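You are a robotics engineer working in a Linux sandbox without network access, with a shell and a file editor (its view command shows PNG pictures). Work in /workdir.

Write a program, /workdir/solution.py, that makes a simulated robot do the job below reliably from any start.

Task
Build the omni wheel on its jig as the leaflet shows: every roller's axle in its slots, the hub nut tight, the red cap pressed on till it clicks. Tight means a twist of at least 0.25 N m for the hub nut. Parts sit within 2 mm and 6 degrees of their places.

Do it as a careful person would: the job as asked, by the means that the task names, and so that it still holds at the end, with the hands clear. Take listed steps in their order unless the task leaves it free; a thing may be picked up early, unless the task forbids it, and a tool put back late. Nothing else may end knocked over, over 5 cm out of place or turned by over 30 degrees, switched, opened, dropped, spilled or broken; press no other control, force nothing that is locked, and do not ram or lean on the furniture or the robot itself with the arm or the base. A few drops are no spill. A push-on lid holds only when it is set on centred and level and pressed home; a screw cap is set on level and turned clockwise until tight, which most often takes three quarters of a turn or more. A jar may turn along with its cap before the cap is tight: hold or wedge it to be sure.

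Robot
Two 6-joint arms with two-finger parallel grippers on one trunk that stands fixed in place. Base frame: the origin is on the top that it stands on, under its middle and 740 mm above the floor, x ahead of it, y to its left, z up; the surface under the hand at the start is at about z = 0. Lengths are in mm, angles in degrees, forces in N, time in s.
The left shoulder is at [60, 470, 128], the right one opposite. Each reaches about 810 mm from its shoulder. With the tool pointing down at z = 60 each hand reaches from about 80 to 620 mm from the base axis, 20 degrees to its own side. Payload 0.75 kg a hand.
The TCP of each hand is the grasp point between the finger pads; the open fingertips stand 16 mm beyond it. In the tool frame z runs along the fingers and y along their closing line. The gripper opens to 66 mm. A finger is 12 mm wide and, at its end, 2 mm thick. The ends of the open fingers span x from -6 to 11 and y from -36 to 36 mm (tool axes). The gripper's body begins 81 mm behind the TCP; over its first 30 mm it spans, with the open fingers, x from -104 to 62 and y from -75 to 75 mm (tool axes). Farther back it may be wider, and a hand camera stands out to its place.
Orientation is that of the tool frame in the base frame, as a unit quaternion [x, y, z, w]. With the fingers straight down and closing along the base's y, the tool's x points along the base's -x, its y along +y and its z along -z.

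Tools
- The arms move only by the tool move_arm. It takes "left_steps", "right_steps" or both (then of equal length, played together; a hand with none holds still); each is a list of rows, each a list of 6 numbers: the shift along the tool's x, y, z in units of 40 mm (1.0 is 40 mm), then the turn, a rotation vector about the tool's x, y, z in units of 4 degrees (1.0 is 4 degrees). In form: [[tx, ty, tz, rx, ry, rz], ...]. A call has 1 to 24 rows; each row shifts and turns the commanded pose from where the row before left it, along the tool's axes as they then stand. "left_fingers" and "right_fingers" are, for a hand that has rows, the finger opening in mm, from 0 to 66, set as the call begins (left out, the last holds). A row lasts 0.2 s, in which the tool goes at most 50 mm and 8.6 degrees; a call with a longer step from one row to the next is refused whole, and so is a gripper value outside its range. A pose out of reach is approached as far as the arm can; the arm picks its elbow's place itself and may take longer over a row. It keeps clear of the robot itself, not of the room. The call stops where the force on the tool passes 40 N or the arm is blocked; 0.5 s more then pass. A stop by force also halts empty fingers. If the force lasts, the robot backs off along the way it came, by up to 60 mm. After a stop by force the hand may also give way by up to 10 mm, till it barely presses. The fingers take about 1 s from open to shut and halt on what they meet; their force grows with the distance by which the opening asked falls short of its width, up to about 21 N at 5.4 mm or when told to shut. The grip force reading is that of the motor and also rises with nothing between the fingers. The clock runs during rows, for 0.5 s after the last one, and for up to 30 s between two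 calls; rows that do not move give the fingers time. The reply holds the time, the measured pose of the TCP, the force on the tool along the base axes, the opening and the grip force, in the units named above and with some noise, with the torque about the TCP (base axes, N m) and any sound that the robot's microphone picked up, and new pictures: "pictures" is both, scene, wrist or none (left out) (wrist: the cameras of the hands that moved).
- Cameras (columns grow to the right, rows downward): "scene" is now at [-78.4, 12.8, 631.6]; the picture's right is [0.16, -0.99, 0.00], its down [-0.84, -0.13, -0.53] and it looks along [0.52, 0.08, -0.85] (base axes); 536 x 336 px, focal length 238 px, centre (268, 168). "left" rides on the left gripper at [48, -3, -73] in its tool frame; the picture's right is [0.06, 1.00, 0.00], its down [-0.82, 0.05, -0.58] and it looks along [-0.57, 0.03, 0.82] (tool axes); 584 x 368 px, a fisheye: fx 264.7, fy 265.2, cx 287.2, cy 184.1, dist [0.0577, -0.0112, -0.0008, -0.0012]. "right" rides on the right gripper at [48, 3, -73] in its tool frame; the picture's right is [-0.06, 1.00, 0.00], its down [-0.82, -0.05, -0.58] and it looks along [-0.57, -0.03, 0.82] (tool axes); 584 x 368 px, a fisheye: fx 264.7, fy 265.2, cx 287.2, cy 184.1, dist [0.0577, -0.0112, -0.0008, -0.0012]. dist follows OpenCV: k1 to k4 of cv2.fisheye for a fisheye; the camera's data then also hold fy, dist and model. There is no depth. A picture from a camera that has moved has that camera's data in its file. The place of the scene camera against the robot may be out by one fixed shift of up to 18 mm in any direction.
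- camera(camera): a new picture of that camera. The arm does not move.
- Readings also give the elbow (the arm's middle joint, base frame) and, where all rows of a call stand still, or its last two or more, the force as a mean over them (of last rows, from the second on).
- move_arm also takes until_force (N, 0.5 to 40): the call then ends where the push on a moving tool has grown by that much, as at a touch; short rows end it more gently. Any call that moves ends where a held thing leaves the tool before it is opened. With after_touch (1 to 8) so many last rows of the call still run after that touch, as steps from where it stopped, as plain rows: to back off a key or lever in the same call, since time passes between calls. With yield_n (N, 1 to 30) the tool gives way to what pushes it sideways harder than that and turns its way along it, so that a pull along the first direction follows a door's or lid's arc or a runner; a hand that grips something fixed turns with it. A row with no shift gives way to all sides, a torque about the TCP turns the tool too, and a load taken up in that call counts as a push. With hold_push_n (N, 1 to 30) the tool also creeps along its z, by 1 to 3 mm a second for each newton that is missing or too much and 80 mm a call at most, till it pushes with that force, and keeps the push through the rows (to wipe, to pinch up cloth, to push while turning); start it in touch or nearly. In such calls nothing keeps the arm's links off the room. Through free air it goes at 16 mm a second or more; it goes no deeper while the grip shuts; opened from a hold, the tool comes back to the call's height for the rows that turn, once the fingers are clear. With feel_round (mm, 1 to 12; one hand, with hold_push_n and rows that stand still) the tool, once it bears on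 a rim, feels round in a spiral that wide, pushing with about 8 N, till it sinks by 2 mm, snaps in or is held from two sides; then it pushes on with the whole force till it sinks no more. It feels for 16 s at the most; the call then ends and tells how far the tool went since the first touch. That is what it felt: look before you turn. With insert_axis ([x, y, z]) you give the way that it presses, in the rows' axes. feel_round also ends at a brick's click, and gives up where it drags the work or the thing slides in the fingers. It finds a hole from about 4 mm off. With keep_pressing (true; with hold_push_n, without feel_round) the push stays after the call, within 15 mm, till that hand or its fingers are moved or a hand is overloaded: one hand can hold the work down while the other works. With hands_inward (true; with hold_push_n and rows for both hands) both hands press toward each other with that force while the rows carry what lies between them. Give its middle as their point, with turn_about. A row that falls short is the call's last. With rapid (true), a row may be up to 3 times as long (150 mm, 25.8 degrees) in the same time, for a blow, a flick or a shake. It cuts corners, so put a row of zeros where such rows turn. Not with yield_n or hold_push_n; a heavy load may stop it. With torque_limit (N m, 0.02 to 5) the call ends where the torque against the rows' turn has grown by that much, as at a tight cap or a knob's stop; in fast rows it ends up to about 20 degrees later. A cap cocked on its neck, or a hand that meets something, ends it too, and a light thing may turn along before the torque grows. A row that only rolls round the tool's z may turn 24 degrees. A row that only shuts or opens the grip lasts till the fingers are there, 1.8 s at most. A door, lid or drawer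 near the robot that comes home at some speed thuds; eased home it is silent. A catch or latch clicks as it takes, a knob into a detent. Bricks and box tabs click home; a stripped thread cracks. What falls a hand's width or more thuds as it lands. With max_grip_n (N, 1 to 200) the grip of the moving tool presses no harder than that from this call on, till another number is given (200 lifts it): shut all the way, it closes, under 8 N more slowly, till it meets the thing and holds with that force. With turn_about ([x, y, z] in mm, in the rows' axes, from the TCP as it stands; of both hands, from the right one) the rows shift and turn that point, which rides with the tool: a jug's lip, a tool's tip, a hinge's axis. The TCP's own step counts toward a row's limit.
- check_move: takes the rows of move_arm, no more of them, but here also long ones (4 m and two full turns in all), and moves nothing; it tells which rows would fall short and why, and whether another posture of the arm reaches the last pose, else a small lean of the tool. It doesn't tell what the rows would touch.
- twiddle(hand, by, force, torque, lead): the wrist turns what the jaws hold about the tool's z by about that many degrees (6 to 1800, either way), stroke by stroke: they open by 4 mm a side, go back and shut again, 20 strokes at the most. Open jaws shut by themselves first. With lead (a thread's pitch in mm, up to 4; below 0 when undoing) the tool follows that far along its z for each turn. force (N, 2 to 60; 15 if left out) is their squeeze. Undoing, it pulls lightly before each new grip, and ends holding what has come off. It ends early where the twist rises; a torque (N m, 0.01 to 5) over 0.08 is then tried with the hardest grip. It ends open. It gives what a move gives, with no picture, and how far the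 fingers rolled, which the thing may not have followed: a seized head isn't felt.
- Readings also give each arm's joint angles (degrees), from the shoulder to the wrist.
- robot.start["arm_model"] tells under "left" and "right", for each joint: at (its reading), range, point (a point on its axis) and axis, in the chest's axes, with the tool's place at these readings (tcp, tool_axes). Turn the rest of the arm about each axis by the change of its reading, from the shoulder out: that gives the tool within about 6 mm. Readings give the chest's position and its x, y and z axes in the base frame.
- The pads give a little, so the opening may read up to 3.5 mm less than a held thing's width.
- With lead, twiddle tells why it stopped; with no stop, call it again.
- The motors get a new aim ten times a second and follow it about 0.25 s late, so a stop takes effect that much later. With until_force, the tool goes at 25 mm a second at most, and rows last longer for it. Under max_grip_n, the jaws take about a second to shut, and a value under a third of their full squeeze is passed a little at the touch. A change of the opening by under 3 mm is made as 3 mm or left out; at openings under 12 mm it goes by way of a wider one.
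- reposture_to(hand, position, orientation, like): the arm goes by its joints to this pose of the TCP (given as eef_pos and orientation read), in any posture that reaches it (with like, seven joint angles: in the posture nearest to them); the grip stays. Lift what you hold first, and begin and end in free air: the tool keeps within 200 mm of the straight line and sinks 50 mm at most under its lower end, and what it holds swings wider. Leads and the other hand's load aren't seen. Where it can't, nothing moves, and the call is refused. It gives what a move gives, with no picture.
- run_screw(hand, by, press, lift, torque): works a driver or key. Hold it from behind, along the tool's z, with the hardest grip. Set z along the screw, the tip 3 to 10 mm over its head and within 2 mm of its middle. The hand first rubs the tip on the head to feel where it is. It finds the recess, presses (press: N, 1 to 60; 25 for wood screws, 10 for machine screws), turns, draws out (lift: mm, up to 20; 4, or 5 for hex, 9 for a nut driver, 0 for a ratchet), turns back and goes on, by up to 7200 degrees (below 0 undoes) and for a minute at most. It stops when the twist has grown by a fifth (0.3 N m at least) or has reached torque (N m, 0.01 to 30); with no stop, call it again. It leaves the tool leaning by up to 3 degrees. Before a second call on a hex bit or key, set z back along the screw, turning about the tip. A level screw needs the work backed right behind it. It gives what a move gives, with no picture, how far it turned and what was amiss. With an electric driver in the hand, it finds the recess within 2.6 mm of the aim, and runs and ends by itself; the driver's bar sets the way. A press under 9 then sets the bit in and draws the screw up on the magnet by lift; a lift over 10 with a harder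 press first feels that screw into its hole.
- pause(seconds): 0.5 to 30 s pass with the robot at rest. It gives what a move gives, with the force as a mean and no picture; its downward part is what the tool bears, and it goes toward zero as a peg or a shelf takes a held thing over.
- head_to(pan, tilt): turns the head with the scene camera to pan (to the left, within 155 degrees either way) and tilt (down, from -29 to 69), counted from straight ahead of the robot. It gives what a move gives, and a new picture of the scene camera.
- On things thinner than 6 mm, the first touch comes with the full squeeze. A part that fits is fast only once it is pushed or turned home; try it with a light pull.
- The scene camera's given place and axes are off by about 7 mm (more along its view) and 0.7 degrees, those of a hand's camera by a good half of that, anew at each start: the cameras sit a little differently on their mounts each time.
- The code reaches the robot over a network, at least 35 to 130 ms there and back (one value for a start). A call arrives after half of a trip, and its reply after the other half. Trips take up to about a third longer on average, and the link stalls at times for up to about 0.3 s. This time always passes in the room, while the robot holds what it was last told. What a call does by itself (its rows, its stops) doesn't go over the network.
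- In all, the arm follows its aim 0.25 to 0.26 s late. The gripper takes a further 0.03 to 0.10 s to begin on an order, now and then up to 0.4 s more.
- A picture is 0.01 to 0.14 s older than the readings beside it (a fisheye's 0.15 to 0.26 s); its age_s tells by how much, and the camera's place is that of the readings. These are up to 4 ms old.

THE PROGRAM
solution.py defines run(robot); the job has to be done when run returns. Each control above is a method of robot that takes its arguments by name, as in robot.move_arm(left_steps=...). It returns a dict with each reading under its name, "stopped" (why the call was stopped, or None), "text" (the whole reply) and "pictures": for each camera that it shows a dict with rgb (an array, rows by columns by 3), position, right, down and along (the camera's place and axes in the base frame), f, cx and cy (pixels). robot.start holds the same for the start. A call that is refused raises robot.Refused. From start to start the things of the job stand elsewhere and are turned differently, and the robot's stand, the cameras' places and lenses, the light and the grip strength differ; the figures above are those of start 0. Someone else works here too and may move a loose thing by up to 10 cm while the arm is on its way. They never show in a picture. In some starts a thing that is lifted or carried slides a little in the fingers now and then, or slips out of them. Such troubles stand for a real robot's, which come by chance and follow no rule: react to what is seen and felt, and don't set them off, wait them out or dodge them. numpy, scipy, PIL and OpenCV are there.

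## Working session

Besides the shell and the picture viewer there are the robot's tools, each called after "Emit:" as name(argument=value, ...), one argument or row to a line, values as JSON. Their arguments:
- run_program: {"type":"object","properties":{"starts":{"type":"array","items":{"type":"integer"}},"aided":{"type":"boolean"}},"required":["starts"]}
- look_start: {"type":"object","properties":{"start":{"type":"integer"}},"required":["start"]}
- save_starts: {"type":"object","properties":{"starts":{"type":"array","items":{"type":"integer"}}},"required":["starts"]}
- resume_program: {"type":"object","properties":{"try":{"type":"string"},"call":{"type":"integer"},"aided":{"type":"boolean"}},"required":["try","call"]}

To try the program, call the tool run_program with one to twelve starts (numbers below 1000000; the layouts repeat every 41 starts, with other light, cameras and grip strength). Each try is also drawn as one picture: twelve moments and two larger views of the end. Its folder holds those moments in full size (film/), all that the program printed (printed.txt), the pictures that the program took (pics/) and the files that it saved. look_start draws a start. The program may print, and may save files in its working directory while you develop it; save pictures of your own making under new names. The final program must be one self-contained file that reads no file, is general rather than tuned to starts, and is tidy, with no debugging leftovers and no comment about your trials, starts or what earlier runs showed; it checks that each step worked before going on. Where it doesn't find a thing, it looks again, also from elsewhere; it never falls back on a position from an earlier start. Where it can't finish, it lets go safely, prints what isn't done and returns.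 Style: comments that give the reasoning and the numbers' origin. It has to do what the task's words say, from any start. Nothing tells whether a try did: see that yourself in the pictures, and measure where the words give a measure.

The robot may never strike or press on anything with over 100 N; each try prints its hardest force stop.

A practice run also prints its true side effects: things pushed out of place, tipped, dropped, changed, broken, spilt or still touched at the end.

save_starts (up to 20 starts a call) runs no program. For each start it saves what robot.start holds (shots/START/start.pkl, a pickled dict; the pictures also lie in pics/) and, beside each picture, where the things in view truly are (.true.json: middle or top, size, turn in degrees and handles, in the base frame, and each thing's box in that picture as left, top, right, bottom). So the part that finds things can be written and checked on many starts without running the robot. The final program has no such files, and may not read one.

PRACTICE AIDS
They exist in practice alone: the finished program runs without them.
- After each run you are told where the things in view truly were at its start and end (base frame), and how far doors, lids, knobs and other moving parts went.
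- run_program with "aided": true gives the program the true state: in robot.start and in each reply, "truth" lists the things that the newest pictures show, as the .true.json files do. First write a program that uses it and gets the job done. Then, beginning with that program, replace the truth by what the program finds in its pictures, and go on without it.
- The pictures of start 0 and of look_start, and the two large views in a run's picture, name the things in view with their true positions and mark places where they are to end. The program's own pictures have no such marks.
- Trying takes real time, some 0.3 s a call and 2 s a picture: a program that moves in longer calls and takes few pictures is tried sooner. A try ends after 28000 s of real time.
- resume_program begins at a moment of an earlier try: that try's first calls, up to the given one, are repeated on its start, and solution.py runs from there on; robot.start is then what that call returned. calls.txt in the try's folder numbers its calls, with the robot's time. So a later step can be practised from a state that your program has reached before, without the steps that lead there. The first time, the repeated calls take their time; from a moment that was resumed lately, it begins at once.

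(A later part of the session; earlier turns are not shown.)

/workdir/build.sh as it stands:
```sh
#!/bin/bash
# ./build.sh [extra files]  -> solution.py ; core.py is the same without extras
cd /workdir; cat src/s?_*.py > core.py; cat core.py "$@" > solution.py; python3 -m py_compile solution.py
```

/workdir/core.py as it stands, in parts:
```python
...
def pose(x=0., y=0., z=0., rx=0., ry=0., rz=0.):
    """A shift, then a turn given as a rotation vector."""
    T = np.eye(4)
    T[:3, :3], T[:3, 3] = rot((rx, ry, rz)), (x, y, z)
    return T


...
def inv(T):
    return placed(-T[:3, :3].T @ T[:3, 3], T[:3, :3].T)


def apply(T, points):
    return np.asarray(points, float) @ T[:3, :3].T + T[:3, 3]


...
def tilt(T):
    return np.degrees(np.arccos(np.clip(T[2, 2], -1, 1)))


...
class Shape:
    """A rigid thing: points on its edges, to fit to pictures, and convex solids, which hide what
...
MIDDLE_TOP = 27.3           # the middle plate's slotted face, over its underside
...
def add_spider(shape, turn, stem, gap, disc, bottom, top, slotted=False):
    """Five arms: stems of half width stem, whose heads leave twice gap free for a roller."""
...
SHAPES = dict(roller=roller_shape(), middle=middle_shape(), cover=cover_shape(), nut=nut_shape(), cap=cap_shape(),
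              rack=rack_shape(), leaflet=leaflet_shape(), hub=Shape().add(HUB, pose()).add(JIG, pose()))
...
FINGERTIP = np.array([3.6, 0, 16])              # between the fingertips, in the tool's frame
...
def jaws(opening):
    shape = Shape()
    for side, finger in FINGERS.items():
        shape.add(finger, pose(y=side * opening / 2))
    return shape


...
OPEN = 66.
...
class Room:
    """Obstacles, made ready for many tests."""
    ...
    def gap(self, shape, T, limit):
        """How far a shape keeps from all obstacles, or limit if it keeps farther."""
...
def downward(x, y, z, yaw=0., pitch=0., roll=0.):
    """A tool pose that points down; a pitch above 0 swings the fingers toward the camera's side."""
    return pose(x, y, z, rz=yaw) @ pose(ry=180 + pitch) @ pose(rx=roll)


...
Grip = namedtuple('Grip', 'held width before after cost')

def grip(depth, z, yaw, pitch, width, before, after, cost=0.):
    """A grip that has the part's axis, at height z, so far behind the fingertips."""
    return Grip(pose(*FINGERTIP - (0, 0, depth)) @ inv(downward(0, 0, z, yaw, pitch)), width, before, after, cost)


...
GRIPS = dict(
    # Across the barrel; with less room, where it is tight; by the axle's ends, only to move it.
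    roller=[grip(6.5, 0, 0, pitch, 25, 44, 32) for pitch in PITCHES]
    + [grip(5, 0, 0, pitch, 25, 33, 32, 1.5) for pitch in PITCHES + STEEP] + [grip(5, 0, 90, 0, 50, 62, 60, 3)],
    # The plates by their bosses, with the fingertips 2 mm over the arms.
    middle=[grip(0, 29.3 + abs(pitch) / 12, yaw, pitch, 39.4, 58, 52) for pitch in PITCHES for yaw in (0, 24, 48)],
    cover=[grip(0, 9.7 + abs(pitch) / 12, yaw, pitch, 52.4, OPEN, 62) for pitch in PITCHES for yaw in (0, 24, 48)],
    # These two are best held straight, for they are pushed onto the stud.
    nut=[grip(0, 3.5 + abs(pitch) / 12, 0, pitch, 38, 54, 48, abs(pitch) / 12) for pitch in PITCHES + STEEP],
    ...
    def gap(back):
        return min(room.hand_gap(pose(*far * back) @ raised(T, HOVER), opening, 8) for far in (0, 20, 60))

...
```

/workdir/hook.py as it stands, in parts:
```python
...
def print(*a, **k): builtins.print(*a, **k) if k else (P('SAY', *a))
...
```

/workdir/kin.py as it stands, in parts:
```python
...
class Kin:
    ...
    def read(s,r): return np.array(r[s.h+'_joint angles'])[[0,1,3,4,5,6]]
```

```bash
cd /workdir && cat src/s3_arm.py; cat dbg.py hook.py sm.sh
```

```text
# ---------------------------------------------------------------------------------------------
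# The arms
# ---------------------------------------------------------------------------------------------

SIDES = ('left', 'right')
OPEN = 66.


class Calibration:
    """A Kalman filter for what the readings don't tell.

    For each arm: six joint offsets, the sag of three joints under their load, and the camera's
    error on its mount (six numbers). Then the hub's x, y and heading, which both arms see.
    """

    def __init__(self):
        arm = [1, 1, 1, 2, 2, 2] + [.5, .5, 1] + [3, 3, 4, .3, .3, .3]      # the task's error figures
        self.state = np.zeros(33)
        self.spread = np.diag(np.array(2 * arm + [30, 30, 10]) ** 2.)

    def of(self, side):
        return self.state[15 * SIDES.index(side):][:15]

    @property
    def hub(self):
        return pose(*self.state[30:32], rz=self.state[32])

    def learn(self, misfit, noise):
        """Take in a measurement: misfit() is zero, give or take noise, at the true state."""
        before = self.state.copy()
        for _ in range(2):
            here, value = self.state.copy(), misfit()
            J = np.zeros((len(value), len(here)))
            for k, step in enumerate(np.eye(len(here)) * .01):
                self.state = here + step
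                J[:, k] = (misfit() - value) * 100
            value = value + J @ (before - here)
            weight = np.linalg.inv(J @ self.spread @ J.T + noise)
            if value @ weight @ value > 60:     # far beyond chance for six numbers: a false fit
                self.state = before
                return False
            gain = self.spread @ J.T @ weight
            self.state = before - gain @ value
        self.spread = self.spread - gain @ J @ self.spread
        return True

    def loosen(self):
        """After a touch: the hub has 3 degrees of play on its jig, and the joints shift a little."""
        self.spread += np.diag(np.array(2 * ([.04] * 6 + [0] * 9) + [.2, .2, 2]) ** 2)


class Arm:
    """One arm. Poses here are those where the tool truly is, as far as the calibration knows.

    Its joints q are: waist, the upper arm's lean from upright, the elbow's bend, forearm roll,
    wrist bend, wrist roll.
    """

    # The joints' ranges in arm_model, less a margin; the elbow stays well short of straight.
    LOWEST = np.array([-170, -85, 22, -120, 12, -170])
    HIGHEST = np.array([170, 78, 160, 120, 122, 170])
    # How far off a joint comes to rest after a small move, as measured.
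    SCATTER = np.array([.07, .2, .25, .1, .13, .15])

    def __init__(self, robot, side, calibration):
        self.robot, self.side, self.calibration = robot, side, calibration
        model = robot.start['arm_model'][side]
        shoulder, elbow, wrist = np.array(model['point'])[[1, 3, 5]]
        self.shoulder = shoulder + robot.start['chest position']
        self.links = np.linalg.norm([elbow - shoulder, wrist - elbow, model['tcp'] - wrist], axis=1)
        self.clicked = False                    # whether a click has been heard
        self.note(robot.start)
        self.mount = inv(self.forward(self.q)) @ Picture(robot.start['pictures'][side]).given
        self.aim = self.q.copy()                # the joints of the commanded pose
        self.bias = np.zeros((2, 6))            # what has been learnt on top of play()
        self.lately = np.zeros((2, 6))          # and on top of that, from the last moves at this spot
        self.lost = False                       # whether a stop has left the commanded pose unknown
        self.load = None                        # the thing in the fingers
        self.held = None                        # its pose in the tool's frame
        self.grip = None                        # and how it was taken

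    def forward(self, q):
        upper, fore, hand = self.links
        return (pose(*self.shoulder, rz=q[0]) @ pose(ry=q[1]) @ pose(z=upper, ry=q[2]) @ pose(z=fore, rz=q[3])
                @ pose(ry=q[4]) @ pose(z=hand, rz=q[5]))

    def inverse(self, T):
        upper, fore, hand = self.links
        w = T[:3, 3] - hand * T[:3, 2] - self.shoulder
        bend = np.arccos(np.clip((w @ w - upper ** 2 - fore ** 2) / (2 * upper * fore), -1, 1))
        lean = np.arctan2(np.hypot(*w[:2]), w[2]) - np.arctan2(fore * np.sin(bend), upper + fore * np.cos(bend))
        q = np.degrees([np.arctan2(w[1], w[0]), lean, bend])
        R = (rot((0, 0, q[0])) @ rot((0, q[1] + q[2], 0))).T @ T[:3, :3]
        return np.r_[q, np.degrees([np.arctan2(R[1, 2], R[0, 2]), np.arccos(np.clip(R[2, 2], -1, 1)),
                                    np.arctan2(R[2, 1], -R[2, 0])])]

    @staticmethod
    def loads(q):
        """The weight's leverage on shoulder, elbow and wrist; about 1 when stretched out level."""
        upper, fore, hand = np.sin(np.radians([q[1], q[1] + q[2], q[1] + q[2] + q[4]]))
        return np.array([(upper + fore) / 2, fore, hand])

    def offsets(self, q):
        numbers = self.calibration.of(self.side)
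        shoulder, elbow, wrist = numbers[6:9] * self.loads(q)
        return numbers[:6] + (0, shoulder, elbow, 0, wrist, 0)

    def tool_at(self, q):
        return self.forward(q + self.offsets(q))

    def joints_for(self, T):
        q = self.inverse(T)
        return q - self.offsets(q - self.offsets(q))

    @property
    def tool(self):
        return self.tool_at(self.q)

    @property
    def camera(self):
        """The camera's pose in the tool's frame."""
        return self.mount @ pose(*self.calibration.of(self.side)[9:])

    def slack(self, T):
        """How many degrees the joints have to spare at a pose; below 0 it is out of reach."""
        q = self.joints_for(T)
        return min((q - self.LOWEST).min(), (self.HIGHEST - q).min())

    def play(self, q):
        """Command less reading, for a joint that last moved down (row 0) or up (row 1). Measured
        on slow ramps; the shoulder's friction grows with its load."""
        load = self.loads(q)[0]
        return self.bias + [[-.15, -.35 - 2.7 * load, -.7, -.13, -.25, -.25],
                            [.15, .5 - 1.1 * load, 0., .13, .2, .25]]

    def note(self, reply):
        self.reply = reply
        self.q = self.inverse(placed(reply[self.side + '_eef_pos'],
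                                     Rotation.from_quat(reply[self.side + '_orientation']).as_matrix()))
        self.opening = reply[self.side + '_grip_width']
        self.clicked |= any(sound in str(reply.get('heard')) for sound in ('snap', 'click'))
        return reply

    def send(self, aims, fingers=None, **options):
        """Command a run of joint angles, one row each, or more where a row's limits ask for it."""
        rows = []
        for aim in aims:
            step = twist(inv(self.forward(self.aim)) @ self.forward(aim))
            way = abs(aim - self.aim)
            n = way[5] / 22 if not way[:5].any() else max(np.linalg.norm(step[:3]) / 45, np.linalg.norm(step[3:]) / 8)
            for q in np.linspace(self.aim, aim, int(n) + 2)[1:]:
                step = twist(inv(self.forward(self.aim)) @ self.forward(q))
                rows.append((step / (40, 40, 40, 4, 4, 4)).round(7).tolist())
                self.aim = q
        if fingers is not None:
            options[self.side + '_fingers'] = float(fingers)
        for first in range(0, len(rows), 24):
            options[self.side + '_steps'] = rows[first:first + 24]
            if self.note(self.robot.move_arm(**options))['stopped']:
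                self.lost = True
                self.aim = self.q + self.play(self.q).mean(0)
                raise Trouble(f"the {self.side} arm was stopped: {self.reply['stopped']}")
        return self.reply

    def follow(self, path, free=True, **options):
        """Go through a run of joint angles. Each joint is commanded beyond its goal by the play
        that its friction takes up in the direction it is going. A joint left so creeps on; so in
        free air the command at last goes back into the middle of the play."""
        start, lead, aims = self.q, self.aim - self.q, []
        if abs(path[-1] - start).max() > 3:
            self.lately *= 0
        for before, q in zip([start, *path], path):
            down, up = self.play(q) + self.lately
            lead = np.where(q > before + 1e-4, up, np.where(q < before - 1e-4, down, lead))
            aims.append(q + lead)
        if free:
            aims += [aims[-1], q + self.play(q).mean(0)]
        self.send(aims, **options)
        if free:
            for k, miss in enumerate(np.clip(q - self.q, -.5, .5)):
                rising = int(q[k] > before[k])
                if (q[k] - start[k]) * (q[k] - before[k]) > 1e-8:
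                    self.lately[rising, k] += .6 * miss
                    if abs(q[k] - start[k]) > .3:
                        self.bias[rising, k] += .1 * miss
                        self.bias[:, k] += .07 * miss
                elif q[k] == start[k] and abs(miss) > .1:       # it slid by itself: its play lies elsewhere
                    self.bias[:, k] += .4 * miss
        return self.reply

    def glide(self, goal, pace=6., **options):
        """Move straight to a pose at pace mm a row, slowing down at the end."""
        start = self.tool
        shift, turn = goal[:3, 3] - start[:3, 3], rotvec(goal[:3, :3] @ start[:3, :3].T)
        n = int(np.ceil(max(np.linalg.norm(shift) / pace, np.linalg.norm(turn) / min(pace, 5), 1)))
        shares = np.r_[np.arange(1, n) / n, 1 - .3 / n, 1]
        return self.follow([self.joints_for(placed(start[:3, 3] + s * shift, rot(s * turn) @ start[:3, :3]))
                            for s in shares], **options)

    def correction(self, goal, allowed, point):
        """The joint move that should leave the least error at a point of the tool, and the error
        now; errors count in units of allowed (x, y, z and turns, base axes). A joint that moves
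        comes to rest a little off, so it is used only where it does more good than harm."""
        def error(q):
            T = self.tool_at(q)
            return np.r_[apply(goal, point) - apply(T, point), rotvec(goal[:3, :3] @ T[:3, :3].T)] / allowed

        now = error(self.q)
        J = np.array([now - error(self.q + step) for step in np.eye(6) * .01]).T * 100
        harm = ((J * self.SCATTER) ** 2).sum(0)
        best, least = np.zeros(6), now @ now
        for choice in range(1, 64):
            used = (choice >> np.arange(6) & 1).astype(bool)
            move = np.linalg.solve(J[:, used].T @ J[:, used] + .02 * np.eye(used.sum()), J[:, used].T @ now)
            left = ((now - J[:, used] @ move) ** 2).sum() + harm[used].sum()
            if left < least:
                best, least = np.zeros(6), left
                best[used] = move
        return best, now

    def settle(self, goal, allowed, point=FINGERTIP, tries=6):
        """Work the error of a point of the tool down to what is allowed."""
        for _ in range(tries):
            move, error = self.correction(goal, np.array(allowed, float), point)
            if abs(error).max() < 1 or not move.any():
                break
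            self.follow([self.q + move])

    def lever(self, point):
        """How far a point of the tool sinks for a degree of the shoulder."""
        return np.radians(np.hypot(*(apply(self.tool, point) - self.shoulder)[:2]))

    def swung(self, T, height, point=FINGERTIP):
        """A pose as it is when the shoulder alone has raised a point of it by height."""
        q = self.joints_for(T)
        q[1] -= height / np.radians(np.hypot(*(apply(T, point) - self.shoulder)[:2]))
        return self.tool_at(q)

    def sink(self, z, point=FINGERTIP):
        """Lower a point of the tool to a height by the shoulder alone. The other joints stay
        stuck in their friction meanwhile, so it does not wander sideways."""
        left, stuck = apply(self.tool, point)[2] - z, 0
        for n in range(4):
            if left < .8 or stuck == 2:
                break
            way = max(left - 1.5, left / 2) if n == 0 else left     # the first move may overshoot
            shares = np.linspace(0, 1, int(way / 2) + 2)[1:]
            self.follow([self.q + (0, s * way / self.lever(point), 0, 0, 0, 0) for s in shares])
            before, left = left, apply(self.tool, point)[2] - z
            stuck += before - left < way / 3
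        return left

    def relax(self):
        """Stop pressing on whatever the hand touches."""
        self.send([self.q + self.play(self.q).mean(0)])

    def roll(self, angle):
        """Turn the hand about its own axis; gives the twist that it then feels, in N m."""
        return abs(self.send([self.aim + (0, 0, 0, 0, 0, angle)])[self.side + '_wrist_torque'][2])

    def resync(self):
        """In free air: give the robot a commanded pose that is known again."""
        T = self.forward(self.aim)
        self.note(self.robot.reposture_to(hand=self.side, position=T[:3, 3].tolist(),
                                          orientation=Rotation.from_matrix(T[:3, :3]).as_quat().tolist()))
        self.lost = False

    def set_fingers(self, opening, **options):
        return self.send([self.aim], opening, **options)

    def look(self):
        """A picture from the hand's camera, with the fingers marked as in the way."""
        data = self.robot.camera(camera=self.side)['pictures'][self.side]
        picture = Picture(data, self.tool @ self.camera)
        picture.blockers.append((jaws(self.opening), self.tool, 1.))
        return picture

    def learn_from(self, picture, fit, expected, which=range(6)):
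        """Calibrate on a thing whose true pose is expected(), in those of its six numbers that count."""
        seen, which = inv(picture.camera) @ fit.pose, list(which)
        noise = fit.spread + np.diag([.4, .4, .4, .15, .15, .15]) ** 2      # what the arm model leaves over
        known = self.calibration.learn(lambda: twist(inv(expected()) @ self.tool @ self.camera @ seen)[which],
                                       noise[np.ix_(which, which)])
        picture.move_to(self.tool @ self.camera)
        fit.pose = picture.camera @ seen
        return known

    def find_fingers(self):
        """Calibrate the camera's place on its mount, from the open fingers over the table."""
        picture, shape, tool = self.look(), jaws(self.opening), self.tool
        picture.blockers.clear()
        fits = [picture.fit(shape, picture.slide(shape, pose(*depth * picture.camera[:3, 2]) @ tool, 20),
                            (4, 4, 4, .7, .7, .7), prior=tool) for depth in range(-9, 10, 3)]

        def merit(fit):
            """A finger's hollow has edges too, but only the true ones have the bright table beside them."""
            beside = [(x, m * (self.opening / 2 - 2), 16) for x in (0, 4, 8) for m in (1, -1)]
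            return fit.score + picture.colours(apply(fit.pose, beside)).mean(1).min() / 500

        best = max(fits, key=merit)
        return best.score > .6 and self.learn_from(picture, best, lambda: self.tool)




# ---- development only ----
import pickle, time, builtins
np.set_printoptions(suppress=True, linewidth=200, precision=2)
LOG = []
class Spy:
    def __init__(s, robot): s.r = robot; s.start = robot.start; s.Refused = robot.Refused; s.n = 0; s.truth = robot.start.get('truth', []); s.t = 0; LOG.append(('start', {}, {k: v for k, v in robot.start.items() if k != 'pictures'}))
    def __getattr__(s, name):
        f = getattr(s.r, name)
        def g(**k):
            s.n += 1; r = f(**k); s.t = r.get('t', s.t)
            if r.get('truth'): s.truth = r['truth']
            LOG.append((name, k, {a: b for a, b in r.items() if a != 'pictures'}))
            if r.get('stopped'): print(f'  [{s.n}] STOP', r['stopped'][:150])
            return r
        return g
def savelog(): pickle.dump(LOG, open('log.pkl', 'wb'))
def down(x, y, z, yaw=0, pitch=0, roll=0): return pose(x, y, z, rz=yaw) @ pose(ry=180) @ pose(ry=pitch) @ pose(rx=roll)
def draw(pic, items, k=2, g=.75):
    im = cv2.resize((255 * (pic.rgb[..., ::-1] / 255.) ** g).astype(np.uint8), None, fx=k, fy=k, interpolation=cv2.INTER_CUBIC)
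    for j, (shape, T, *bl) in enumerate(items):
        e = pic.visible_edges(shape, T, *bl)
        if len(e):
            for u, v in pic.pixels(apply(T, e[:, :3])): cv2.circle(im, (int(((u + .5) * k - .5) * 16), int(((v + .5) * k - .5) * 16)), 10, [(0, 255, 255), (255, 0, 255), (255, 255, 0)][j % 3], -1, cv2.LINE_AA, 4)
    return np.ascontiguousarray(im[::-1, ::-1] if pic.dist is not None else im)
def jmove(a, goal, **k):
    q0, q1 = a.q, a.joints_for(goal); n = int(np.ceil(max(abs(q1 - q0).max() / 3.5, 2)))
    return a.follow([q0 + (q1 - q0) * s for s in np.r_[np.arange(1, n) / n, 1 - .3 / n, 1]], **k)
import sys, types
def _mod():
    m = types.ModuleType(__name__); m.__dict__.update(globals()); sys.modules[__name__] = m
def dump(obj, name): _mod(); pickle.dump(obj, open(name, 'wb'))
def load(name): _mod(); return pickle.load(open(name, 'rb'))
Spy.__reduce__ = lambda s: (int, ())


# ---- development hooks ----
import traceback, functools
OUT = open('out.txt', 'w'); SPY = [None]; NS = [0]
def P(*a): print(f'[{SPY[0].n} {SPY[0].t:.0f}s]', *a, file=OUT, flush=True)
def print(*a, **k): builtins.print(*a, **k) if k else (P('SAY', *a))
def save(pic, *items):
    NS[0] += 1; cv2.imwrite(f'd{NS[0]:03d}.jpg', draw(pic, items), [cv2.IMWRITE_JPEG_QUALITY, 80]); return f'd{NS[0]}'
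KN = {'rubber roller': 'roller', 'middle plate': 'middle', 'cover plate': 'cover', 'hub nut': 'nut', 'thread cap': 'cap', 'roller rack': 'rack', 'hub plate': 'hub'}
def true_near(kind, p):
    L = [t for t in SPY[0].truth if KN.get(t['name']) == kind]
    if not L: return None
    t = min(L, key=lambda t: np.linalg.norm(np.array(t['centre']) - p)); return t['centre'], t['yaw'], t['tilt']
def hook(cls, name, after=None, before=None):
    f = getattr(cls, name)
    @functools.wraps(f)
    def g(*a, **k):
        if before: before(*a, **k)
        r = f(*a, **k)
        if after: after(r, *a, **k)
        return r
    setattr(cls, name, g)
LAST = {}
def _fit(r, pic, shape, *a, **k): LAST.setdefault('fits', []).append((shape, r))
hook(Picture, 'fit', _fit)
def _clear(*a, **k): LAST['fits'] = []; LAST['t'] = time.process_time()
def _wheel(r, job, arm, pic, *a, **k):
    sh, f = LAST['fits'][0]
    P('   wheel', arm.side[0], round(f.score, 2), f.count, 'NONE' if r is None else twist(inv(job.hub) @ r), 'yaw', round(heading(job.hub) % 360, 1), save(pic, (sh, f.pose if r is None else r)) if r is None or SAVE else '')
hook(Job, 'see_wheel', _wheel, _clear)
def _load0(job, arm, pic): _clear(); LAST['held'] = arm.held.copy()
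def _load(r, job, arm, pic):
    f = max((f for _, f in LAST['fits']), key=lambda f: f.score); d = twist(inv(LAST['held']) @ arm.held)
    P('   held', arm.opening, round(f.score, 2), f.count, d, save(pic, (arm.load.shape, f.pose)) if SAVE or f.score < .7 or abs(d).max() > 3 else '')
hook(Job, 'see_load', _load, _load0)
def _choose(r, job, things, seats):
    arm, g, way = r; T = way.place.pose @ way.turn @ inv(g.held)
    P('CHOOSE', way.place.kind, arm.side, twist(way.place.pose)[[0, 1, 2, 5]], 'grip', [x is g for x in GRIPS[way.place.kind]].index(True), 'cost', round(way.cost, 2), 'lean', round(180 - tilt(T)), 'of', len(things), 'cpu', round(time.process_time() - LAST['t'], 1))
hook(Job, 'choose', _choose, _clear)
hook(Job, 'take', lambda r, job, arm, g, way: P(' took', r, arm.opening))
hook(Job, 'peek', None, lambda j, t: P('PEEK', t.kind, twist(t.pose)))
hook(Job, 'tighten', None, lambda *a: P('TIGHTEN')); hook(Job, 'search', None, lambda j, k: P('SEARCH', k)); hook(Job, 'inspect', None, lambda j, a, s: P('INSPECT', s[0].kind, len(s)))
hook(Job, 'set_down', lambda r, job, arm: P(' set down', twist(job.table.things[-1].pose)))
hook(Job, 'build_in', None, lambda job, arm, way: P(' build', twist(way.place.pose)[:3], 'cost', round(way.cost, 2), 'q', arm.joints_for(job.hub @ way.place.pose @ way.turn @ inv(arm.held))))
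def _sink(r, arm, *a, **k): P('   sink left', round(r, 1), arm.reply[arm.side + '_force'])
hook(Arm, 'sink', _sink)
def _settle0(arm, *a, **k): LAST['n'] = SPY[0].n
def _settle(r, arm, goal, allowed, point=FINGERTIP, **k): P('   settle', SPY[0].n - LAST['n'], apply(arm.tool, point) - apply(goal, point), rotvec(arm.tool[:3, :3] @ goal[:3, :3].T))
hook(Arm, 'settle', _settle, _settle0)
hook(Job, 'lower', lambda r, job, arm, goal: P('   lowered', twist(inv(goal) @ arm.tool @ arm.held), arm.reply[arm.side + '_force']))
hook(Job, 'press', lambda r, job, arm, *a: P('   pressed', arm.clicked, arm.reply[arm.side + '_force'], true_near('cap', arm.tool[:3, 3])))
def _look(r, arm): LAST['pic'] = r
hook(Arm, 'look', _look)
def _measure(fits, job, arm, seats):
    for seat, f in zip(seats, fits): P('  SEAT', seat.kind, seated(f, seat), round(f.score, 2), f.count, twist(inv(seat.pose) @ f.pose), true_near(seat.kind, (job.hub @ f.pose)[:3, 3]))
    if SAVE or not all(seated(f, s) for s, f in zip(seats, fits)): P('    ', save(LAST['pic'], *[(s.shape, job.hub @ f.pose, [(job.table.wheel(s), job.hub, .3)]) for s, f in zip(seats, fits)]))
hook(Job, 'measure', _measure)
def _roll(r, arm, angle): LAST.setdefault('tw', []).append(round(r, 2))
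hook(Arm, 'roll', _roll)
def _fingers(r, arm, op):
    if LAST.get('tw') and op > 0: P('   twists', len(LAST['tw']), LAST['tw'][:3], LAST['tw'][-9:], 'q6', round(arm.q[5])); LAST['tw'] = []
hook(Arm, 'set_fingers', _fingers)
def _thing(kind, T): return Thing(kind, T)
Thing.__reduce__ = lambda t: (_thing, (t.kind, t.pose), {k: v for k, v in t.__dict__.items() if k != 'shape'})
def _step(job):
    for a in job.arms: a.reply = {k: v for k, v in a.reply.items() if k != 'pictures'}
    dump(job, f'job{SPY[0].n}.pkl')
hook(Job, 'step', None, _step); hook(Job, 'recover', None, _step)
def _spot0(tab, pic, kinds): LAST['old'] = {id(t): (t, t.pose.copy()) for t in tab.things}
def _spot(r, tab, pic, kinds):
    new = [t for t in tab.things if id(t) not in LAST['old']]; gone = [t for t, _ in LAST['old'].values() if t not in tab.things]
    if new or gone: P('   spot', *[f'+{t.kind}{t.pose[:2, 3].round()}' for t in new], *[f'-{t.kind}{t.pose[:2, 3].round()}' for t in gone], save(pic, *[(t.shape, t.pose) for t in new + gone]) if gone else '')
hook(Table, 'spot', _spot, _spot0)
hook(Job, 'begin', lambda r, job: P('BEGUN', job.calibration.state[30:], sorted(t.kind for t in job.table.things)))
SAVE = False
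RESUME = None
_run = run
def run(robot):
    SPY[0] = Spy(robot)
    try:
        if RESUME:
            job = load(RESUME); job.robot = SPY[0]; SPY[0].n = int(RESUME.split('job')[-1][:-4])
            for a in job.arms: a.robot = SPY[0]
            job.work(); job.finish()
        else: _run(SPY[0])
    except Exception: P(traceback.format_exc()); builtins.print(traceback.format_exc()[-600:])
    finally: savelog(); P('END cpu', round(time.process_time()))
#!/bin/bash
# ./sm.sh RUNPREFIX : short summary of each start
for d in runs/$1_start*; do echo "== $d: $(grep -c CHOOSE $d/out.txt) picks, $(grep -c 'set down' $d/out.txt) set downs, $(grep -c 'took False' $d/out.txt) replans, $(grep -c 'SEAT.*False' $d/out.txt) unseated views"; grep -E "SAY|END|Trace|Error|SEARCH|PEEK|pressed|File" $d/out.txt | cut -c1-170; done
```

```bash
cd /workdir && cp -r src src_bak_025 && python3 - <<'EOF'
import re
def sub(path, old, new, count=1):
    s = open(path).read()
    assert old in s, (path, old)
    open(path, 'w').write(s.replace(old, new, count))

# ---- A: deep grips
p = 'src/s5_plan.py'
sub(p, '''def grip(depth, z, yaw, pitch, width, before, after, cost=0.):
    """A grip that has the part's axis, at height z, so far behind the fingertips."""
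    return Grip(pose(*FINGERTIP - (0, 0, depth)) @ inv(downward(0, 0, z, yaw, pitch)), width, before, after, cost)
''', '''def grip(depth, z, yaw, pitch, width, before, after, cost=0., x=0.):
    """A grip that has the part's point (x, 0, z) so far behind the fingertips."""
    return Grip(pose(*FINGERTIP - (0, 0, depth)) @ inv(downward(x, 0, z, yaw, pitch)), width, before, after, cost)
''')
sub(p, '''    # The plates by their bosses, with the fingertips 2 mm over the arms.
    middle=[grip(0, 29.3 + abs(pitch) / 12, yaw, pitch, 39.4, 58, 52) for pitch in PITCHES for yaw in (0, 24, 48)],
    cover=[grip(0, 9.7 + abs(pitch) / 12, yaw, pitch, 52.4, OPEN, 62) for pitch in PITCHES for yaw in (0, 24, 48)],
''', '''    # The plates deep between their arms, where a slide of some mm does no harm. No two of the five
    # gaps lie opposite, so that is off centre by x. Else by their bosses, 2 mm over the arms.
    middle=[grip(0, z, yaw, pitch, 43.2, 56, 52, 0, x) for z, yaw, pitch, x in (
        (15, 0, 0, 6.5), (14, 0, 12, 5.5), (15, 0, 24, 5), (19, 180, 0, 6.5), (14, 180, -12, 6), (15, 180, -24, 5))]
    + [grip(0, 29.3 + abs(pitch) / 12, yaw, pitch, 39.4, 58, 52, 2.5) for pitch in PITCHES for yaw in (0, 24, 48)],
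    cover=[grip(0, 2.5 + abs(pitch) / 12, yaw, pitch, 52.4, OPEN, 61, 0, 4.7 + pitch * (yaw - 90) / 1200)
           for pitch in PITCHES for yaw in (0, 180)]
    + [grip(0, 9.7 + abs(pitch) / 12, yaw, pitch, 52.4, OPEN, 62, 2.5) for pitch in PITCHES for yaw in (0, 24, 48)],
''')
EOF
./build.sh && cat > k1.py <<'EOF'
from core import *
np.set_printoptions(suppress=True, precision=2)
for kind, n in (('middle', 6), ('cover', 10)):
    sh = SHAPES[kind]
    for g in GRIPS[kind][:n]:
        T = inv(g.held)
        # arms only
        arms = Shape()
        if kind == 'middle': add_spider(arms, 36, 5.2, 21.2, 21.6, 10.8, MIDDLE_TOP)
        else: add_spider(arms, 36, 4.25, 22.8, 26.2, 0, 7.7)
        room = Room([(arms, pose())], -50)
        tip = apply(T, [(8.7, 0, 16), (-1.5, 0, 16)])
        print(kind, 'lean', round(180 - tilt(T)), 'tip edges', tip[:, [0, 2]].ravel(), 'gap closed/after/before', [round(float(room.gap(jaws(w), T, 9)), 1) for w in (g.width, g.after, g.before)])
EOF
python3 k1.py
```

```text
middle lean 0 tip edges [ 1.4 15.  11.6 15. ] gap closed/after/before [1.6, 1.8, 3.3]
middle lean 12 tip edges [ 0.51 15.06 10.49 12.94] gap closed/after/before [2.0, 3.3, 3.4]
middle lean 24 tip edges [ 0.34 17.07  9.66 12.93] gap closed/after/before [0.6, 3.2, 3.2]
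middle lean 0 tip edges [11.6 19.   1.4 19. ] gap closed/after/before [1.4, 1.4, 3.0]
middle lean 12 tip edges [10.99 12.94  1.01 15.06] gap closed/after/before [2.1, 2.5, 3.2]
middle lean 24 tip edges [ 9.66 12.93  0.34 17.07] gap closed/after/before [1.8, 3.2, 3.2]
cover lean 0 tip edges [-0.4  2.5  9.8  2.5] gap closed/after/before [3.2, 3.9, 3.9]
cover lean 0 tip edges [ 9.8  2.5 -0.4  2.5] gap closed/after/before [3.1, 3.1, 3.2]
cover lean 12 tip edges [-1.19  4.56  8.79  2.44] gap closed/after/before [2.7, 4.0, 4.2]
cover lean 12 tip edges [10.59  4.56  0.61  2.44] gap closed/after/before [2.6, 2.6, 3.3]
cover lean 12 tip edges [ 0.61  2.44 10.59  4.56] gap closed/after/before [3.2, 3.4, 3.5]
cover lean 12 tip edges [ 8.79  2.44 -1.19  4.56] gap closed/after/before [2.7, 3.8, 3.8]
cover lean 24 tip edges [-1.76  6.57  7.56  2.43] gap closed/after/before [2.2, 3.2, 3.3]
cover lean 24 tip edges [11.16  6.57  1.84  2.43] gap closed/after/before [1.9, 1.9, 3.4]
cover lean 24 tip edges [ 1.84  2.43 11.16  6.57] gap closed/after/before [2.8, 2.9, 3.4]
cover lean 24 tip edges [ 7.56  2.43 -1.76  6.57] gap closed/after/before [2.2, 3.4, 3.4]
```

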